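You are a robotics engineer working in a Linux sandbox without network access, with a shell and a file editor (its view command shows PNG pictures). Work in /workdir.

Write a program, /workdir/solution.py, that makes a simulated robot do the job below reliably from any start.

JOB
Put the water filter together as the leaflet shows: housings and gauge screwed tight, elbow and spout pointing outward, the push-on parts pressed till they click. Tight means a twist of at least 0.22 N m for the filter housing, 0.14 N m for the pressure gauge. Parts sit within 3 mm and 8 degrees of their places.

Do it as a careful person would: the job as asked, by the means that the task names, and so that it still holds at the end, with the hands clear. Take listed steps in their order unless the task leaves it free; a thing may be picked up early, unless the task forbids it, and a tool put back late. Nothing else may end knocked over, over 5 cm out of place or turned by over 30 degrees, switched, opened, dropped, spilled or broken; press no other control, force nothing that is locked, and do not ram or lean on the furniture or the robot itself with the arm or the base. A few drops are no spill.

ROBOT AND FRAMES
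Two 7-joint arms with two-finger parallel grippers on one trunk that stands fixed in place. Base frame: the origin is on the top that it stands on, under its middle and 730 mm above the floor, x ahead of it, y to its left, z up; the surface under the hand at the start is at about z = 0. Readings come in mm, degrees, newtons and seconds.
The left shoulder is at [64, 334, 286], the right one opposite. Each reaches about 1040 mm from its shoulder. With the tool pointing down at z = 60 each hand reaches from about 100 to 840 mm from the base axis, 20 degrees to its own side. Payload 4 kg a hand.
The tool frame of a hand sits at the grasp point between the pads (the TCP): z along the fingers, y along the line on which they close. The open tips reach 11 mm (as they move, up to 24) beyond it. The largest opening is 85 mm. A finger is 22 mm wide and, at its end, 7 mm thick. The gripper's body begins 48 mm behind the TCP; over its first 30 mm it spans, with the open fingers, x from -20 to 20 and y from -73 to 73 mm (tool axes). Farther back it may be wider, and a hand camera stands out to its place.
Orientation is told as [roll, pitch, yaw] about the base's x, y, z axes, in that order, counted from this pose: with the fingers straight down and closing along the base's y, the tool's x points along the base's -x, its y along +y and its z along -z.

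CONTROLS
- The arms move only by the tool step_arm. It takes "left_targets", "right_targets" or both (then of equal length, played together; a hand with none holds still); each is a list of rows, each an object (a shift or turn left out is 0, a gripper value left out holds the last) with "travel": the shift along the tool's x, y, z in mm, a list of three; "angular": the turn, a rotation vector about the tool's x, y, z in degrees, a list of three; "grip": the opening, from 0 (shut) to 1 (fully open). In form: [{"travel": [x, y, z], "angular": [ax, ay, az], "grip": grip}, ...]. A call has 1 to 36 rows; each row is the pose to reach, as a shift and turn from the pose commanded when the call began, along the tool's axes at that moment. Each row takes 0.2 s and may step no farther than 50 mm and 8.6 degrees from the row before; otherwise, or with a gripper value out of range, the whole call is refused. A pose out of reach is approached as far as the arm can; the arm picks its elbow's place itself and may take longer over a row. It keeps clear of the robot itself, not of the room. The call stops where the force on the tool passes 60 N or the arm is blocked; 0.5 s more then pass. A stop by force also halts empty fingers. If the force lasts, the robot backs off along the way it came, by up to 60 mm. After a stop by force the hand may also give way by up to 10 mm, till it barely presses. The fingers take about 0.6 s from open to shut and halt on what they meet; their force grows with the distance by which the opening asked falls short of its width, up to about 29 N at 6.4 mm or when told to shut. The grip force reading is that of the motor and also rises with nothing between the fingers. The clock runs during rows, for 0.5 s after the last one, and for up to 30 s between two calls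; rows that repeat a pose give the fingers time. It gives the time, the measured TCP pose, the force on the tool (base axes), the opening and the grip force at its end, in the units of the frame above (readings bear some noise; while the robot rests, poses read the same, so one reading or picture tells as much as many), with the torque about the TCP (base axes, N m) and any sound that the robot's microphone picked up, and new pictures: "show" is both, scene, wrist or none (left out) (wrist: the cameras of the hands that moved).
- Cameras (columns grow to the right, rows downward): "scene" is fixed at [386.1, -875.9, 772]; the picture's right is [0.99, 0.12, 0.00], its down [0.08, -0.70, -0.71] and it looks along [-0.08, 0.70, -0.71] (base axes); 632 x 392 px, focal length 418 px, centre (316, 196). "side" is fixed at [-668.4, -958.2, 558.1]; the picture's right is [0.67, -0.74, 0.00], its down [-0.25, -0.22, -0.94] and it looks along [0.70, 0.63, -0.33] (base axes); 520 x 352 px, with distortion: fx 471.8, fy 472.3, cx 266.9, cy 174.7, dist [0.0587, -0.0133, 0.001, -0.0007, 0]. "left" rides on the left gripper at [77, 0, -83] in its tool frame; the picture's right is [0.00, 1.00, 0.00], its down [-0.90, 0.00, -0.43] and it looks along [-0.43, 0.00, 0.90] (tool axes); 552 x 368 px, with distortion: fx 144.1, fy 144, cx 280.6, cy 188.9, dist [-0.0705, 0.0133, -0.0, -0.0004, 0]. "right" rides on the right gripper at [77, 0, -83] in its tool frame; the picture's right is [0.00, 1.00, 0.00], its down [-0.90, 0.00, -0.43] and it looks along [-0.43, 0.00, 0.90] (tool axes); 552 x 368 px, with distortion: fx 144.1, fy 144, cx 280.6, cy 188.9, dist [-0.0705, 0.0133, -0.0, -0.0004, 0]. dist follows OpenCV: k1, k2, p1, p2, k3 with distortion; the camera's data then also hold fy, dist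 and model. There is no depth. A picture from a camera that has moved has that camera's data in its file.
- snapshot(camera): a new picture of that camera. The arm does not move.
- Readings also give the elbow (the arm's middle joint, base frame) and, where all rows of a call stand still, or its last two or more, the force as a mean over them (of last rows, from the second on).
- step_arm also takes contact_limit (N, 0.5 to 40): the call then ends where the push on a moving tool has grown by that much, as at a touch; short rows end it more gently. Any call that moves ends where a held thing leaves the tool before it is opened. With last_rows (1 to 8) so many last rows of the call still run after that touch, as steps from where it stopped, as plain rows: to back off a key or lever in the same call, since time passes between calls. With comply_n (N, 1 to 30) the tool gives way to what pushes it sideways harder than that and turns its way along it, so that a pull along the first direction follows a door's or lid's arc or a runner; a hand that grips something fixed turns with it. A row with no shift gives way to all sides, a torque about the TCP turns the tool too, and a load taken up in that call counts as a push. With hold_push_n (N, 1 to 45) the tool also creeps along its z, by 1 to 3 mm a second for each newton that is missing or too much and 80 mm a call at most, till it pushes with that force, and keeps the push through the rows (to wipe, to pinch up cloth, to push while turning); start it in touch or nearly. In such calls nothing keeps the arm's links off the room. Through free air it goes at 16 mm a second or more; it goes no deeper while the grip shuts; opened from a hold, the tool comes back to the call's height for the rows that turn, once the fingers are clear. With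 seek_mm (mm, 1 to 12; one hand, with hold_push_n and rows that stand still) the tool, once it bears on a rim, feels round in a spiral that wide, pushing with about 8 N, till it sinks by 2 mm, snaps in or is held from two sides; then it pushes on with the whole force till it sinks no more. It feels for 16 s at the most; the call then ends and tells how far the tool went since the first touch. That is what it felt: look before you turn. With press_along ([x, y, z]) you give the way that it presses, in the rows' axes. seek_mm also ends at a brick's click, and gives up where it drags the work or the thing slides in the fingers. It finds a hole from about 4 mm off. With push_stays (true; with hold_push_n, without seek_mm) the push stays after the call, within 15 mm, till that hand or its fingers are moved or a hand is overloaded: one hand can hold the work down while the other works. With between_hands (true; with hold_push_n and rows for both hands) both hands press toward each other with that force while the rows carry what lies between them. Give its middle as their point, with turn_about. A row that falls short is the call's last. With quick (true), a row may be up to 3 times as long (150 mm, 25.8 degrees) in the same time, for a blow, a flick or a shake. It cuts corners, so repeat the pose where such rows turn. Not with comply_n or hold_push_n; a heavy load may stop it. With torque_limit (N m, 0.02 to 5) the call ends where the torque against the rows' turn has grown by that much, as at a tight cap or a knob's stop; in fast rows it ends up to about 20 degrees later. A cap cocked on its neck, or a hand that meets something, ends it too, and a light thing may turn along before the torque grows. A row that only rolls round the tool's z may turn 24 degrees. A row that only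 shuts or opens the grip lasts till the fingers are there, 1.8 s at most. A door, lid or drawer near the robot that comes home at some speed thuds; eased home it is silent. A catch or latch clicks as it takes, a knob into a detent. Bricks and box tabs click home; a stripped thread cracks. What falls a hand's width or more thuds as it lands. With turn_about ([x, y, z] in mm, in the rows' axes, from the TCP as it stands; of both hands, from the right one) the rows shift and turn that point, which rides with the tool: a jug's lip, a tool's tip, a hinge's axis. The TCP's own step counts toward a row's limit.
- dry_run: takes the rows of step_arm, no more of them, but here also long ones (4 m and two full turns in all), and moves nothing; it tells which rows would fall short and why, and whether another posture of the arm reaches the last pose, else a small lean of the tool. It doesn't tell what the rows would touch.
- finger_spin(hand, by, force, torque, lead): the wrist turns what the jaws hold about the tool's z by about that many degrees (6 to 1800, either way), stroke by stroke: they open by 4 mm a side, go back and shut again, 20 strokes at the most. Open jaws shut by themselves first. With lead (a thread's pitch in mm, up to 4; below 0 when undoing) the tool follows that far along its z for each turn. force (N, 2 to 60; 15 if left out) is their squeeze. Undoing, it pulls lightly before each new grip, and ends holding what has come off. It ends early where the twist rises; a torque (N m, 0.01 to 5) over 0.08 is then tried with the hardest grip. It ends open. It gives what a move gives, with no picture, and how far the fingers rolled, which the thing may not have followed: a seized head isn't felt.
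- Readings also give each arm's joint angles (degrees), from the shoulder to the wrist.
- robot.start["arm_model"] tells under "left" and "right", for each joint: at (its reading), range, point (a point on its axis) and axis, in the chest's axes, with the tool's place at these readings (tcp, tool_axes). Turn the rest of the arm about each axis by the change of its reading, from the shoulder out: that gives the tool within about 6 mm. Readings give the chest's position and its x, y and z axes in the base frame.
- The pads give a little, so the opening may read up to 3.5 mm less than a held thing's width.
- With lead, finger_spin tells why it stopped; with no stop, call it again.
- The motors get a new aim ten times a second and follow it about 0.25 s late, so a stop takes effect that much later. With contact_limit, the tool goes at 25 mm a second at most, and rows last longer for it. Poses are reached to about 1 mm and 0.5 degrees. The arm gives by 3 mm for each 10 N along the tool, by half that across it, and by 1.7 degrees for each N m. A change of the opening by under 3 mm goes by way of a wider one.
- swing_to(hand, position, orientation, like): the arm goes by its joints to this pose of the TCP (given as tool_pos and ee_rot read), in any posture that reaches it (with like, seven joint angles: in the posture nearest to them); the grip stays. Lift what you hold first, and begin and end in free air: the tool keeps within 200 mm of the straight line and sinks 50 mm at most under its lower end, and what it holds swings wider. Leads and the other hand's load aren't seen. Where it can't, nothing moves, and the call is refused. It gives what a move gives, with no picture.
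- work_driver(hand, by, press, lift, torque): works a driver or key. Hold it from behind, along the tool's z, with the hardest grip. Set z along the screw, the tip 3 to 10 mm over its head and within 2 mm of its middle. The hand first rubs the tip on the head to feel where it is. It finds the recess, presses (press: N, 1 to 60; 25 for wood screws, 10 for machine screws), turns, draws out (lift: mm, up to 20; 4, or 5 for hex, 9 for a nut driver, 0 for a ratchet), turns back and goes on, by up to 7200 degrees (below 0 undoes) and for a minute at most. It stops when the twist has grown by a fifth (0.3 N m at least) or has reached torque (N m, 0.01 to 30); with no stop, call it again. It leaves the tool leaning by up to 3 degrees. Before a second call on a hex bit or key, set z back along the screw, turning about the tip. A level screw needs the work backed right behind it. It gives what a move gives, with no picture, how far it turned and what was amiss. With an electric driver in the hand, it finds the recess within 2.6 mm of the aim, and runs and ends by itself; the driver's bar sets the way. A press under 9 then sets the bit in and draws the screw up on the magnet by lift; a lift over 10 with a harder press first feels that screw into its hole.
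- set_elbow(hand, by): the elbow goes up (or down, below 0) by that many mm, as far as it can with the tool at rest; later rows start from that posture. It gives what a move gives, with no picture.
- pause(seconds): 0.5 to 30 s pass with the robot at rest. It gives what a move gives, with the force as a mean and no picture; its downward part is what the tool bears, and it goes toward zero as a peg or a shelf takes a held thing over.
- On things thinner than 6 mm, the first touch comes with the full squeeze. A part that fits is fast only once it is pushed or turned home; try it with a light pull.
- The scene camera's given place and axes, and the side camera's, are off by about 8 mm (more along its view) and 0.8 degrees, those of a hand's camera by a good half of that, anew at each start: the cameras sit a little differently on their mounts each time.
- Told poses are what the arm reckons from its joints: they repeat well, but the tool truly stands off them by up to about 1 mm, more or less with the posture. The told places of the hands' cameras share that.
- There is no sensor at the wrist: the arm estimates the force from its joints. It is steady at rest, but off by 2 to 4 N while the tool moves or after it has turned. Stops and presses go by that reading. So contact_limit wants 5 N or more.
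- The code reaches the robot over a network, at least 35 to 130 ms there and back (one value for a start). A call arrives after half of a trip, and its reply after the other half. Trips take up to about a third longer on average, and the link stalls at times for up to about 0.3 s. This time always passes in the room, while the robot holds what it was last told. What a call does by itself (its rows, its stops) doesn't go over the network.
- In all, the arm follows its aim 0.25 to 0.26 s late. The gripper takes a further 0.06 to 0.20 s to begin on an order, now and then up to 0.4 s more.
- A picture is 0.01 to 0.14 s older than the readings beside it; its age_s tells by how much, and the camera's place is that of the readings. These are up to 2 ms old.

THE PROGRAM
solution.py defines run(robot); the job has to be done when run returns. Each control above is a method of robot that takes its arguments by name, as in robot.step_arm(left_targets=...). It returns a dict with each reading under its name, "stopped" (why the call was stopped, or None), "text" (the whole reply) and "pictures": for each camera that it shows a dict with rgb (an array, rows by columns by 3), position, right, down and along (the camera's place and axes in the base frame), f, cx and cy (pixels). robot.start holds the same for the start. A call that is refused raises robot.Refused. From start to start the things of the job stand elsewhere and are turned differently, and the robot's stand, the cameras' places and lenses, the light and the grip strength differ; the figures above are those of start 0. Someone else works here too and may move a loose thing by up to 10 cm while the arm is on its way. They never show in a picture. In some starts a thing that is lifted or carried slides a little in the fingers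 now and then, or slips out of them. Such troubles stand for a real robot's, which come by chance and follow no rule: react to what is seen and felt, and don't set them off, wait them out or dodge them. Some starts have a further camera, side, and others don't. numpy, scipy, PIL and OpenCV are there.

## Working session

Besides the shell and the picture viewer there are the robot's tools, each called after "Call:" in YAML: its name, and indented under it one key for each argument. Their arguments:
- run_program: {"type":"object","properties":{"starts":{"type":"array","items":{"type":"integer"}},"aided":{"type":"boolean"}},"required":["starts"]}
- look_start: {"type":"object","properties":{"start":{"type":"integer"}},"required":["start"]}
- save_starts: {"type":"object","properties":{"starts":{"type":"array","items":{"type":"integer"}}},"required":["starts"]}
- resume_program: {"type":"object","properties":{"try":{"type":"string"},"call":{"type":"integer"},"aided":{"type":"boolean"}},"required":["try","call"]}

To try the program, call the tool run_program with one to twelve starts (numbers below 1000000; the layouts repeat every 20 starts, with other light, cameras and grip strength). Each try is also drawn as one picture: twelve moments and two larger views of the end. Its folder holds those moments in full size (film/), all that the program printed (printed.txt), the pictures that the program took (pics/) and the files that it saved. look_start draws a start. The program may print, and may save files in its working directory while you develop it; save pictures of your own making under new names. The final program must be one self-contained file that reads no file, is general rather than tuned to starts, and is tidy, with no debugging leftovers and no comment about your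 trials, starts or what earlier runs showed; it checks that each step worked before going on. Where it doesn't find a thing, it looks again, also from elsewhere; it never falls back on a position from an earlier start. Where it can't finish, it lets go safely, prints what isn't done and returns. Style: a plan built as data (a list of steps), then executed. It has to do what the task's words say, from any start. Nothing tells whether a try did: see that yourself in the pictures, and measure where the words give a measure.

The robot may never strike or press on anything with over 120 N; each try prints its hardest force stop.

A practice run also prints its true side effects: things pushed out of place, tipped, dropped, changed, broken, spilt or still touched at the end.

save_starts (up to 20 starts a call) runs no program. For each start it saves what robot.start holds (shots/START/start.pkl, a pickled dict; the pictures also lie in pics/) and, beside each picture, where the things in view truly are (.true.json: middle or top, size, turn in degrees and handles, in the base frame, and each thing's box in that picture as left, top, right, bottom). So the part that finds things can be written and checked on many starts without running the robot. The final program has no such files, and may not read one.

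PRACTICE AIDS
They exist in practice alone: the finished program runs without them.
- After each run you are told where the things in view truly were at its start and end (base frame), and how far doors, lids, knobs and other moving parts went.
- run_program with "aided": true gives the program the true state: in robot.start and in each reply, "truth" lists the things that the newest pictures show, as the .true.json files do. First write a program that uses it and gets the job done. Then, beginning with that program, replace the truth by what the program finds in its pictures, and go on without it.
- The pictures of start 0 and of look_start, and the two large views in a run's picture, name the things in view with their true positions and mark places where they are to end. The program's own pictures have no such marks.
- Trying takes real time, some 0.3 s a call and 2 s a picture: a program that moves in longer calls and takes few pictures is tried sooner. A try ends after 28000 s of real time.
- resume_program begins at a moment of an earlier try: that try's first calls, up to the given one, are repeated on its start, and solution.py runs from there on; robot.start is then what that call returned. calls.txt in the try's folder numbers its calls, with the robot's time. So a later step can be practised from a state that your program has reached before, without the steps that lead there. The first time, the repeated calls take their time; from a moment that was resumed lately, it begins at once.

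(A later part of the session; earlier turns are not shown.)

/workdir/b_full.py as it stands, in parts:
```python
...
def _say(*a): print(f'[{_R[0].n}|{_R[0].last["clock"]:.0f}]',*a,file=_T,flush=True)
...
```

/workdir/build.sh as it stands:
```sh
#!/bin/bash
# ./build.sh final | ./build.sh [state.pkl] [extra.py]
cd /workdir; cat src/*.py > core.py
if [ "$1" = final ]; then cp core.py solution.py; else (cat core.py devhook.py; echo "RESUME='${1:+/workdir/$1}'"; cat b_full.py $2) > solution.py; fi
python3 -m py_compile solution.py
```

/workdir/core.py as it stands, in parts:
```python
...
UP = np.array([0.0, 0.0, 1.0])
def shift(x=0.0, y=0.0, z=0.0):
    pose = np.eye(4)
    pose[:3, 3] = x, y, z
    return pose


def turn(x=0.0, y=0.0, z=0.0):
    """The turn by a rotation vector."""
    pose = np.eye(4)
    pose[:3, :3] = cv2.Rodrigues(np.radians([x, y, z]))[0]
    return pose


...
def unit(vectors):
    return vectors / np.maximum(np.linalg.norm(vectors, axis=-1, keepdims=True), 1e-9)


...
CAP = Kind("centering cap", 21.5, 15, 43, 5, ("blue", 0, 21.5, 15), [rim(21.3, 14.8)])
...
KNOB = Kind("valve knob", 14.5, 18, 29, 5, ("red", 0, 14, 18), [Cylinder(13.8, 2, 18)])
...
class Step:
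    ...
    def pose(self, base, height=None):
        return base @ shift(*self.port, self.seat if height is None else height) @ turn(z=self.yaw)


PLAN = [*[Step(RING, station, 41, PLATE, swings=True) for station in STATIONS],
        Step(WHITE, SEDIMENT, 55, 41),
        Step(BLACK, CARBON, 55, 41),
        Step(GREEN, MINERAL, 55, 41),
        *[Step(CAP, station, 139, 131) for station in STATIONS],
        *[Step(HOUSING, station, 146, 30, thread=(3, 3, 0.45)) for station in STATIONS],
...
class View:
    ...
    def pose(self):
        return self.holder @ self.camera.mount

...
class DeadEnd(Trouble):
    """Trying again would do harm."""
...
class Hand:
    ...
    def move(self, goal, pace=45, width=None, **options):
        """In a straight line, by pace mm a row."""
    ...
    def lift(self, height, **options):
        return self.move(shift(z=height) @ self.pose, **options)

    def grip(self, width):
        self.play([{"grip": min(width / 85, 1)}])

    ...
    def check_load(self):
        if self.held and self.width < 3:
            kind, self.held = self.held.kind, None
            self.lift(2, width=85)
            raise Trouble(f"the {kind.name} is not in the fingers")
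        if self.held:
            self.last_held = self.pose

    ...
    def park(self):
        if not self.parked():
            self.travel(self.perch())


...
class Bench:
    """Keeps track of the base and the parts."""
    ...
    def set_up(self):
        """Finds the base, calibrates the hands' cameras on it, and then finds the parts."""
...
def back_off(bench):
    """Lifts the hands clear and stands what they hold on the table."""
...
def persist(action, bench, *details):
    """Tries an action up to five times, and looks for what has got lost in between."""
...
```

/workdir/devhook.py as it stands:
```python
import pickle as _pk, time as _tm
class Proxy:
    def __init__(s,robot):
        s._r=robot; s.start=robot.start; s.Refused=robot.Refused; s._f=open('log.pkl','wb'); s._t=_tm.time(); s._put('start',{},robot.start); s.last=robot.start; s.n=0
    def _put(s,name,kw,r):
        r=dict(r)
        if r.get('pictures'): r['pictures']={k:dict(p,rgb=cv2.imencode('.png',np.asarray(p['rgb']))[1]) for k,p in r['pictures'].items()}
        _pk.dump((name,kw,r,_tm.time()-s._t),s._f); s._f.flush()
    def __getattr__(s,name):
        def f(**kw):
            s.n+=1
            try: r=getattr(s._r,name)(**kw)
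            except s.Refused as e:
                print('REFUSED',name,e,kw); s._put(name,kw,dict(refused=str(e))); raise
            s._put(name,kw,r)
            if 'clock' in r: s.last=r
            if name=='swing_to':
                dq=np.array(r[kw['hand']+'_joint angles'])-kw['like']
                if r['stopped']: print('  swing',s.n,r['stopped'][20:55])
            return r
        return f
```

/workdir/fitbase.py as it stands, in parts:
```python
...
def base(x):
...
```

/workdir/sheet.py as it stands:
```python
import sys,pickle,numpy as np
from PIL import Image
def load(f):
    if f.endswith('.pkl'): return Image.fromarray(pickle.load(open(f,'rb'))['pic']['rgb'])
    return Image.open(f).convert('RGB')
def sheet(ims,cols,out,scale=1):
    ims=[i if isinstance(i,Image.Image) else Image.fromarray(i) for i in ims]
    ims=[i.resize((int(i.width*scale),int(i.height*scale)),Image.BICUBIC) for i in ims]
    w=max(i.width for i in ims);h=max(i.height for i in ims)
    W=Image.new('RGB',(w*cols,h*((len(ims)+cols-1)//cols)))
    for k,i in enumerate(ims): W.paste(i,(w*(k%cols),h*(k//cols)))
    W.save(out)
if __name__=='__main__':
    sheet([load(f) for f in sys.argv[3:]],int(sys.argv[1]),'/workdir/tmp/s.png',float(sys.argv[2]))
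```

```bash
cd /workdir && cat src/20_parts.py src/85_base.py; cat dv.py
```

```text
# ---------------------------------------------------------------- the kit

PLATE = 26
SEDIMENT, CARBON, MINERAL = STATIONS = (-85, 30), (0, 30), (85, 30)
INLET, PRESSURE, MONTH, FLOW, OUTLET = (-116, -46), (-60, -46), (0, -46), (58, -46), (116, -46)

SOCKET = [Cylinder(23, PLATE, 41), Cylinder(6, 41, 55, rims="top")]
BASE = [Block((-139, -74.2, 0), (139, 74.2, 25), top_only=True),
        Block((-25, -12.5, 25), (25, -1.6, PLATE), top_only=True, solid=False),
        Block((60, -12.5, 25), (110, -1.6, PLATE), top_only=True, solid=False),
        *[Cylinder(23, PLATE, 41, shift(*s)) for s in STATIONS],
        *[Cylinder(6, 41, 55, shift(*s), "top") for s in STATIONS],
        Cylinder(11.1, PLATE, 40, shift(*INLET)), rim(7.5, 40, shift(*INLET)),
        Cylinder(12, PLATE, 27, shift(*PRESSURE), "bottom", sides=False),
        Cylinder(6, PLATE, 33, shift(*MONTH)),
        Block((-11.4, -11.4, PLATE), (11.4, 11.4, 34.9), shift(*FLOW)),
        Block((-8.6, -8.6, PLATE), (8.6, 8.6, 34.9), shift(*FLOW), top_only=True, solid=False),
        Cylinder(10.4, PLATE, 33, shift(*OUTLET), "bottom"), Cylinder(6.2, 34, 52, shift(*OUTLET), "none")]


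# The arms' columns and the camera pole with its bracket.
COLUMNS = [Cylinder(50, 0, 650, shift(60, 330)), Cylinder(50, 0, 650, shift(60, -330))]
FIXTURES = [*COLUMNS, Cylinder(46, 0, 85), Block((-75, -27, 0), (72, 27, 90)),
            Cylinder(16, 0, 650, shift(z=85) @ turn(y=-20))]


@dataclass(frozen=True, eq=False)
class Kind:
    name: str
    radius: float
    height: float
    width: float            # between the fingers
    grip: float             # the height of the finger tips above its underside
    face: tuple             # what shows from above: colour, inner and outer radius, height
    shapes: list
    flank: str = None       # the colour of its side, where that tells it from others
    period: int = 0         # the turn after which it looks the same; 0 if it is round
    arm: tuple = None       # what stands out along its x: colour, from where to where, height


def cartridge(colour, flank):
    shapes = [Cylinder(17.4, 0, 83, rims="bottom"), Cylinder(18, 83, 90), Cylinder(5.7, 90, 97.5, rims="top")]
    return Kind(colour + " cartridge", 18, 98, 36, 70, ("white", 9, 18, 90), shapes, flank)


RING = Kind("sealing ring", 28, 4, 56, -2, ("cord", 24, 28, 2), [Hoop(26.3, 1.9)])
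WHITE, BLACK, GREEN = cartridge("white", "cream"), cartridge("black", "black"), cartridge("green", "green")
CAP = Kind("centering cap", 21.5, 15, 43, 5, ("blue", 0, 21.5, 15), [rim(21.3, 14.8)])
HOUSING = Kind("filter housing", 28, 124, 56, 104, ("white", 0, 27, 124),
               [Cylinder(25.4, 104, 124, rims="top", sides=False), Cylinder(27, 14, 104, rims="none", solid=False),
                rim(24.2, 14)])
COLLAR = Kind("spout collar", 18, 8, 36, 1.5, ("black", 11, 18, 8), [Cylinder(17.7, 0, 8), rim(11, 8)])
VALVE = Kind("valve", 11.3, 32, 16, 13, ("brass", 0, 9, 16),
             [Block((-8, -8, 0), (8, 8, 20)), Cylinder(3, 20, 30.5, rims="top")], period=90)
SCREEN = Kind("inlet screen", 7, 24, 14, 17, ("white", 0, 7, 24), [Cylinder(6.9, 0, 24)])
MARKER = Kind("month marker", 17, 14, 34, 4, ("yellow", 0, 17, 14), [Cylinder(16.7, 0.8, 14)])
GAUGE = Kind("pressure gauge", 18, 28, 36, 15, ("white", 0, 16.5, 28), [rim(17, 28)])
KNOB = Kind("valve knob", 14.5, 18, 29, 5, ("red", 0, 14, 18), [Cylinder(13.8, 2, 18)])
ELBOW = Kind("inlet elbow", 15.5, 40, 31, 16, ("grey", 0, 14, 40),
             [Cylinder(15.4, 0, 38.7, rims="bottom"), rim(12.7, 40), Cylinder(6.9, 29, 33.2, shift(z=31) @ turn(y=90)),
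              Cylinder(6.2, 15, 29, shift(z=31) @ turn(y=90), "none")], period=360, arm=("blue", 29, 34, 31))
SPOUT = Kind("spout", 13, 139, 21, 114, ("chrome", 0, 10, 139),
             [Cylinder(12.6, 0, 21, rims="bottom"), Cylinder(10.3, 21, 139.4, rims="top"),
              Cylinder(3.8, 10, 64, shift(z=131) @ turn(y=90), "none"),
              Cylinder(3.8, 0, 17, shift(63, 0, 131) @ turn(y=150), "top")],
             period=360, arm=("chrome", 18, 68, 131))
HANDLE = Kind("middle socket", 23, 29, 46, 3, ("grey", 6, 23, 15), SOCKET)      # by which the base is slid

# In the order in which they are looked for: those that are hard to mistake come first.
KINDS = HOUSING, CAP, GREEN, BLACK, WHITE, RING, MARKER, KNOB, GAUGE, ELBOW, COLLAR, SPOUT, SCREEN, VALVE
RACK_TOP = 17       # the rings come on the bars of a rack


@dataclass(eq=False)
class Part:
    kind: Kind
    pose: np.ndarray

    def lying(self):
        return tilt(self.pose) > 25

    def middle(self):
        return carry(self.pose, self.kind.height / 2 * UP)

    def footprint(self):
        return self.bulk() if self.lying() else self.bulk()[:1]

    def bulk(self):
        """Standing shapes that enclose it."""
        kind = self.kind
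        if self.lying():
            ends = carry(self.pose, np.outer(np.linspace(0.1, 0.9, 5), kind.height * UP))
            return [Cylinder(kind.radius, -kind.radius, kind.radius, shift(*point)) for point in ends]
        shapes = [Cylinder(kind.radius, 0, kind.height, self.pose)]
        if kind.arm:
            shapes.append(Block((0, -7, kind.height - 20), (kind.arm[2] + 2, 7, kind.height - 2), self.pose))
        return shapes


@dataclass(frozen=True, eq=False)
class Step:
    """One part goes on.  Heights are those of its underside."""
    kind: Kind
    port: tuple
    mouth: float            # where it first meets what it goes on
    seat: float             # where it is home
    swings: bool = False    # it tips between the pads at the lightest touch
    clicks: bool = False
    frail: bool = False     # what it goes on unlatches at a small strain
    yaw: float = 0          # on the base, for a part that is not round
    thread: tuple = None    # pitch, turns, and the twist in N m at which to stop

    def pose(self, base, height=None):
        return base @ shift(*self.port, self.seat if height is None else height) @ turn(z=self.yaw)


PLAN = [*[Step(RING, station, 41, PLATE, swings=True) for station in STATIONS],
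        Step(WHITE, SEDIMENT, 55, 41),
        Step(BLACK, CARBON, 55, 41),
        Step(GREEN, MINERAL, 55, 41),
        *[Step(CAP, station, 139, 131) for station in STATIONS],
        *[Step(HOUSING, station, 146, 30, thread=(3, 3, 0.45)) for station in STATIONS],
        Step(COLLAR, OUTLET, 34, PLATE),
        Step(VALVE, FLOW, 35, PLATE, clicks=True),
        Step(SCREEN, INLET, 40, PLATE),
        Step(GAUGE, PRESSURE, 40, 29, thread=(1.5, 4, 0.3)),
        Step(MARKER, MONTH, 34, PLATE, clicks=True),
        Step(KNOB, FLOW, 57, 46, clicks=True, frail=True),
        Step(ELBOW, INLET, 50, PLATE, clicks=True, yaw=180),
        Step(SPOUT, OUTLET, 54, 34, clicks=True)]


# ---------------------------------------------------------------- placing the base

def workable(bench, base):
    """Whether a nearly upright hand could do every step, with a little to spare, if the base stood at that pose."""
    trial = copy(bench)
    for offset, index in product(8 * circle(4)[0], reversed(range(len(PLAN)))):
        step, trial.base, trial.loose, trial.done = PLAN[index], shift(*offset) @ base, [], PLAN[:index]
        part, turning = Part(step.kind, step.pose(trial.base)), bool(step.thread)
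        if not any(approaches(part, [grasp], trial.obstacles(part), np.zeros_like, opening(step.kind, turning), turning)
                   for grasp in grasps_for(part, bench.sighted) if abs(grasp.lean) <= 15):
            return False
    return True


def track(bench, goal):
    """Where the base's plate is on its straight way to a goal."""
    return [Block((-140, -75, 0), (140, 75, PLATE), pose) for pose in np.linspace(bench.base, goal, 5)[1:]]


def in_the_way(bench, goal):
    plates = track(bench, goal)
    return [part for part in bench.loose
            if min(clearance(plates, shape.place[None, :3, 3]) - shape.radius for shape in part.footprint()) < 18]


def base_goal(bench):
    """The workable pose to which the base is slid most easily; it keeps its distance from the rack."""
    unknown = bench.unknown(FIXTURES + [shape for part in bench.loose for shape in part.bulk()])
    plate = lattice(np.linspace(-140, 140, 29), np.linspace(-75, 75, 16), [10]).reshape(-1, 3)
    from_rack = min(clearance(bench.rack, carry(bench.base, plate)).min() - 5, 100)

    def effort(goal):
        passed = np.vstack([carry(block.place, plate) for block in track(bench, goal)])
        if clearance(bench.rack, passed).min() < from_rack or clearance(FIXTURES, passed).min() < 15:
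            return np.inf
        around = carry(goal, plate * (1.15, 1.3, 1))
        return apart(goal, bench.base) + 80 * len(in_the_way(bench, goal)) + 2000 * unknown(around).mean()

    if workable(bench, bench.base):
        return bench.base
    goals = [shift(*way) @ bench.base for way in lattice(*[range(-180, 181, 15)] * 2).reshape(-1, 2)]
    ranked = sorted(zip(map(effort, goals), goals), key=lambda option: option[0])
    return next((goal for cost, goal in ranked if np.isfinite(cost) and workable(bench, goal)), bench.base)


def slide_base(bench, goal):
    """Drags the base by its middle socket, unless something has moved in the meantime."""
    handle = Part(HANDLE, bench.base @ shift(*CARBON, PLATE))
    source = bench.approaches(handle, OPEN_TO_TAKE)
    way = shift(*(goal - bench.base)[:3, 3])
    grasps = [grasp for grasp in source if grasp.hand.reaches(way @ grasp.tool(handle, source[grasp].spin))]
    if not grasps:
        raise Trouble("the filter base cannot be slid to a handier place")
    grasp = min(grasps, key=lambda grasp: source[grasp].cost)
    hand, tool = grasp.hand, grasp.tool(handle, source[grasp].spin)
    bench.send(hand, shift(z=CLEAR_HEIGHT - PLATE) @ tool)
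    view = hand.look()
    if bench.follow_base(view, hand) and bench.unchanged(view, goal):
        hand.move(shift(z=35) @ tool, width=HANDLE.width + OPEN_TO_TAKE)
        hand.move(tool, pace=5, contact_limit=10)
        hand.check_at(tool)
        hand.grip(0)
        hand.move(way @ tool, pace=4, contact_limit=30)
        hand.grip(HANDLE.width + OPEN_TO_TAKE)
        hand.rise()
        bench.base = way @ bench.base
        bench.follow_base(hand.look(), hand)


def place_base(bench):
    """Beside an arm's column some ports are out of reach, so the base is first slid to a handier place."""
    goal = base_goal(bench)
    for _ in range(10):
        if apart(goal, bench.base) < 6:
            return
        parts = in_the_way(bench, goal)
        if parts:
            move_aside(bench, parts[0], track(bench, goal))
        else:
            slide_base(bench, goal)
    raise Trouble("the filter base did not get to its place")


import pickle,json,glob,time,sys
from core import *
from sheet import sheet
np.set_printoptions(suppress=True,linewidth=200,precision=2)
def start(s): return pickle.load(open(f'/workdir/shots/{s}/start.pkl','rb'))
def toolpose(d,h):
    T=shift(*d[h+'_tool_pos']);T[:3,:3]=Rotation.from_euler('xyz',d[h+'_ee_rot'],degrees=True).as_matrix();return T@FINGERS_DOWN
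def start_views(d):
    V={}
    for n,p in d['pictures'].items():
        if n in('left','right'): T=toolpose(d,n);V[n]=View(p,Camera(p,T),T,d[n+'_gripper_width'])
        else: V[n]=View(p,Camera(p))
    return V
def truth(s):
    seen={}
    for f in glob.glob(f'/workdir/shots/{s}/pics/*.true.json'):
        for t in json.load(open(f))['things']: seen[(t['name'],tuple(t['centre']))]=t
    return list(seen.values())
def draw(v,sh,T,k=3,crop=None,im=None,col=(255,0,255)):
    if im is None: im=cv2.resize(v.rgb,None,fx=k,fy=k,interpolation=cv2.INTER_CUBIC)
    C=inverse(v.pose)@T;P,_=outline(sh,inverse(C)[:3,3]);uv0=v.pixels(carry(C,P));uv=(uv0+.5)*k-.5
    for p in np.clip(uv[v.shows(uv0)],-99,9999): cv2.circle(im,(int(round(p[0])),int(round(p[1]))),1 if k>1 else 0,col,-1)
    if crop:
        c=(uv.min(0)+uv.max(0))/2;im=cv2.getRectSubPix(im,(crop,crop),(float(round(c[0])),float(round(c[1]))))
    return im
def log(run):
    f=open(sorted(glob.glob(f'/workdir/runs/{run}/log.pkl'))[-1],'rb');L=[]
    while True:
        try: e=pickle.load(f)
        except Exception: return L
        for p in (e[2].get('pictures') or {}).values(): p['rgb']=cv2.imdecode(p['rgb'],-1)
        L.append(e)
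def log_views(L,cams=None):
    st=L[0][2];V=start_views(st);cams=cams or {n:v.camera for n,v in V.items()};out=[];last=st
    for i,(name,kw,r,t) in enumerate(L):
        if 'clock' in r: last=r
        for n,p in (r.get('pictures') or {}).items():
            v=View(p,cams[n],toolpose(last,n),last[n+'_gripper_width']) if n in('left','right') else View(p,cams[n]);v.name=n;v.i=i;v.truth=r.get('truth');out.append(v)
    return out
def data():
    D=pickle.load(open('/workdir/tmp/data.pkl','rb'))
    for d in D.values():
        for v in d['views']: v.image=None;v.memory={}
    return D
def wake(d):
    for v in d['views']: v.image=v.rgb.astype(np.float32)@OPPONENT.T
import core as _core, re
class _Up(pickle.Unpickler):
    def persistent_load(s,p): return None if p[0]=='robot' else KINDS[p[1]] if p[0]=='kind' else PLAN[p[1]] if p[0]=='step' else getattr(_core,p[1])
def state(run,n=None):
    fs=sorted(glob.glob(f'/workdir/runs/{run}/state_*.pkl'),key=lambda f:int(f.split('_')[-1][:-4]))
    if n is not None: fs=[f for f in fs if int(f.split('_')[-1][:-4])<=n][-1:]
    b=Bench.__new__(Bench);b.__dict__.update(_Up(open(fs[0],'rb')).load());[h.__dict__.setdefault('in_vain',[]) for h in b.hands];return b
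def view_at(L,i,b):
    j=i
    while 'clock' not in L[j][2] or 'left_tool_pos' not in L[j][2]: j-=1
    last=L[j][2];n=L[i][1]['camera'];h=[h for h in b.hands if h.side==n][0]
    v=View(L[i][2]['pictures'][n],h.camera,toolpose(last,n),last[n+'_gripper_width']);v.name=n;v.i=i;return v
def trace(run):
    return [(int(m[1]),m[2]) for m in (re.match(r'\[(\d+)\|\d+\] +(.*)',l) for l in open(f'/workdir/runs/{run}/trace.txt')) if m]
def rect(v,centre,size=60,px=400,up=(0,0,1)):
    """undistorted view aimed at centre; returns image, projector"""
    e=v.pose[:3,3];z=unit(centre-e);x=unit(np.cross(v.pose[:3,1],z));y=np.cross(z,x);d=np.linalg.norm(centre-e)
    g=(np.arange(px)-px/2)*size/px
    P=centre+g[None,:,None]*x+g[:,None,None]*y
    im=sample(v.rgb,v.project(P),cv2.INTER_CUBIC)
    def pr(Q):
        r=Q-e;return np.c_[r@x,r@y]/(r@z)[:,None]*d*px/size+px/2
    return im,pr
def over(v,shapes,T,centre,size=70,px=400,col=(255,0,255),gamma=1,both=False):
    im,pr=rect(v,centre,size,px)
    if gamma!=1: im=(255*(im/255.)**gamma).astype(np.uint8)
    im0=im.copy()
    P,_=outline(shapes,carry(inverse(T),v.pose[:3,3]))
    for p in pr(carry(T,P)): cv2.circle(im,(int(round(p[0])),int(round(p[1]))),1,col,-1)
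    return (im0,im) if both else im
class Replay:
    class Refused(Exception): pass
    class End(Exception): pass
    def __init__(s,L,end=9999): s.L=L;s.start=L[0][2];s.n=0;s.end=end
    def __getattr__(s,name):
        def f(**kw):
            s.n+=1
            if s.n>s.end or s.L[s.n][0]!=name: raise s.End()
            return s.L[s.n][2]
        return f
def mapim(b,k=3):
    t=b.table;m=t.margin();im=np.dstack([255-t.heights*1.2]*3).astype(np.uint8);im[m>0,2]//=2;im[m>140,0]//=2
    im=cv2.resize(im,None,fx=k,fy=k,interpolation=0)
    P=lambda p:tuple(((np.array(p[:2])-t.grid[0,0,:2])/10*k+k/2).astype(int)[::-1].tolist())
    for p in b.loose: cv2.circle(im,P(p.pose[:3,3]),4,(255,0,0),-1)
    cv2.polylines(im,[np.array([P(p) for p in carry(b.base,[(-140,-75,0),(140,-75,0),(140,75,0),(-140,75,0)])])],True,(0,0,255))
    return np.ascontiguousarray(im[::-1,::-1])
def views_of(run,a,z,b=None):
    L=log(run);b=b or state(run,max(z,min(int(f.split('_')[-1][:-4]) for f in glob.glob(f'runs/{run}/state_*.pkl'))))
    return b,[view_at(L,i,b) for i in range(a,z+1) if L[i][0]=='snapshot' and L[i][1]['camera'] in('left','right')]
def txt(im,s): cv2.putText(im,str(s),(3,15),0,.5,(255,0,0),1);return im
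def save(rows):
    R=[np.hstack(r) for r in rows if len(r)];w=max(r.shape[1] for r in R);cv2.imwrite('tmp/a.png',np.vstack([np.pad(r,((0,0),(0,w-r.shape[1]),(0,0))) for r in R])[...,::-1])
```

```bash
cd /workdir && sed -i "s/print('REFUSED',name,e,kw);/print('REF',s.n,name,str(e)[:60]);/" devhook.py && cat > x_inj.py <<'EOF'
_G={}
_fetch=fetch
def fetch(bench,step):
    hand=_fetch(bench,step);rng=_G['rng']
    if PLAN.index(step) in _G['drops']:
        _G['drops'].remove(PLAN.index(step))
        way=unit((bench.base-hand.pose)[:3,3]*(1,1,0))
        if rng.random()<0.35:
            hand.lift(-rng.uniform(40,110));way=way*3+40*UP
        else: way=way*rng.uniform(10,45)
        _say('DROP',step.kind.name,hand.pose[:3,3],way)
        held,hand.held=hand.held,None
        goal=shift(*way)@hand.pose@turn(y=rng.uniform(-6,6))
        hand.move(goal,pace=12,width=hand.width+5);hand.grip(0);hand.held=held;hand.check_load()
    return hand
_missing=Bench.missing
Bench.missing=lambda s:_missing(s)-_G.get('gone',Counter())
_note=Hand.note
def _n2(s,r):
    r=_note(s,r)
    if _R[0].n>_G.get('limit',1e9): _G['limit']=1e9;raise DeadEnd('too many calls')
    return r
Hand.note=_n2
def _run(robot):
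    bench=Bench(robot);bench.set_up()
    _G['rng']=rng=np.random.default_rng(int(abs(bench.base[1,3])*100));_G['gone']=Counter()
    _G['drops']=[int(rng.integers(3,6)),int(rng.integers(9,12)),int(rng.choice([6,7,8,15,18,19,19,19])),int(rng.choice([0,2,12,13,14,16,17,18]))]
    persist(place_base,bench);bad=[];t0=0
    for step in PLAN:
        if step.port in bad and step.kind in (CAP,KNOB): continue
        _G['limit']=robot.n+(330 if step.thread else 230);t0=robot.last['clock'];dropped=PLAN.index(step) in _G['drops']
        if robot.last['clock']>2900: _G['drops']=[];dropped=False
        try:
            persist(carry_out,bench,step)
            if dropped: print('recovered',step.kind.name,round(robot.last['clock']-t0))
        except Exception as e:
            _G['limit']=1e9
            print('FAILED',PLAN.index(step),'dropped'*dropped,e if isinstance(e,(Trouble,robot.Refused)) else _tb.format_exc()[-300:]);bad.append(step.port)
            try: back_off(bench)
            except Exception:
                for h in bench.hands: h.held=None;h.grip(85)
            _G['gone']=_missing(bench)
    _G['limit']=1e9
    back_off(bench)
    for h in bench.hands: h.park()
EOF
./build.sh "" x_inj.py && tail -3 runs/030_57/trace.txt
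```

```text
tail: cannot open 'runs/030_57/trace.txt' for reading: No such file or directory
```

```bash
cd /workdir && ls runs | tail -15; for r in runs/030*; do tail -1 $r/trace.txt | cut -c1-60; done; df -h /workdir | tail -1
```

```text
028_start57
029_start57
030_start44
030_start46
030_start48
030_start50
030_start54
030_start55
030_start57
030_start58
030_start65
030_start72
031_start58
032_start65
033_start46
[1231|2839] TROUBLE the spout collar could not be picked up
[806|1545] TROUBLE the pressure gauge is out of reach
[1480|3276] TROUBLE the spout is out of reach
[1112|1744]  seated [-0.5  0.3  0.8  0.   0.  -1.8] sup 0.81
[814|1352]  seated [ 1.7 -0.4  2.9  0.   0.  -1.7] sup 0.74 
[1077|1697]  seated [1.3 1.  4.2 0.  0.  0.4] sup 0.72 0.71 
[955|1535]  seated [ 1.3  0.3  1.9  0.   0.  -1.7] sup 0.69 
[536|1231] TROUBLE the green cartridge could not be picked u
[997|2362] TROUBLE the spout is out of reach
[806|1241] TROUBLE the valve is out of reach
/dev/vda        252G  7.9G   74G  10% /
```

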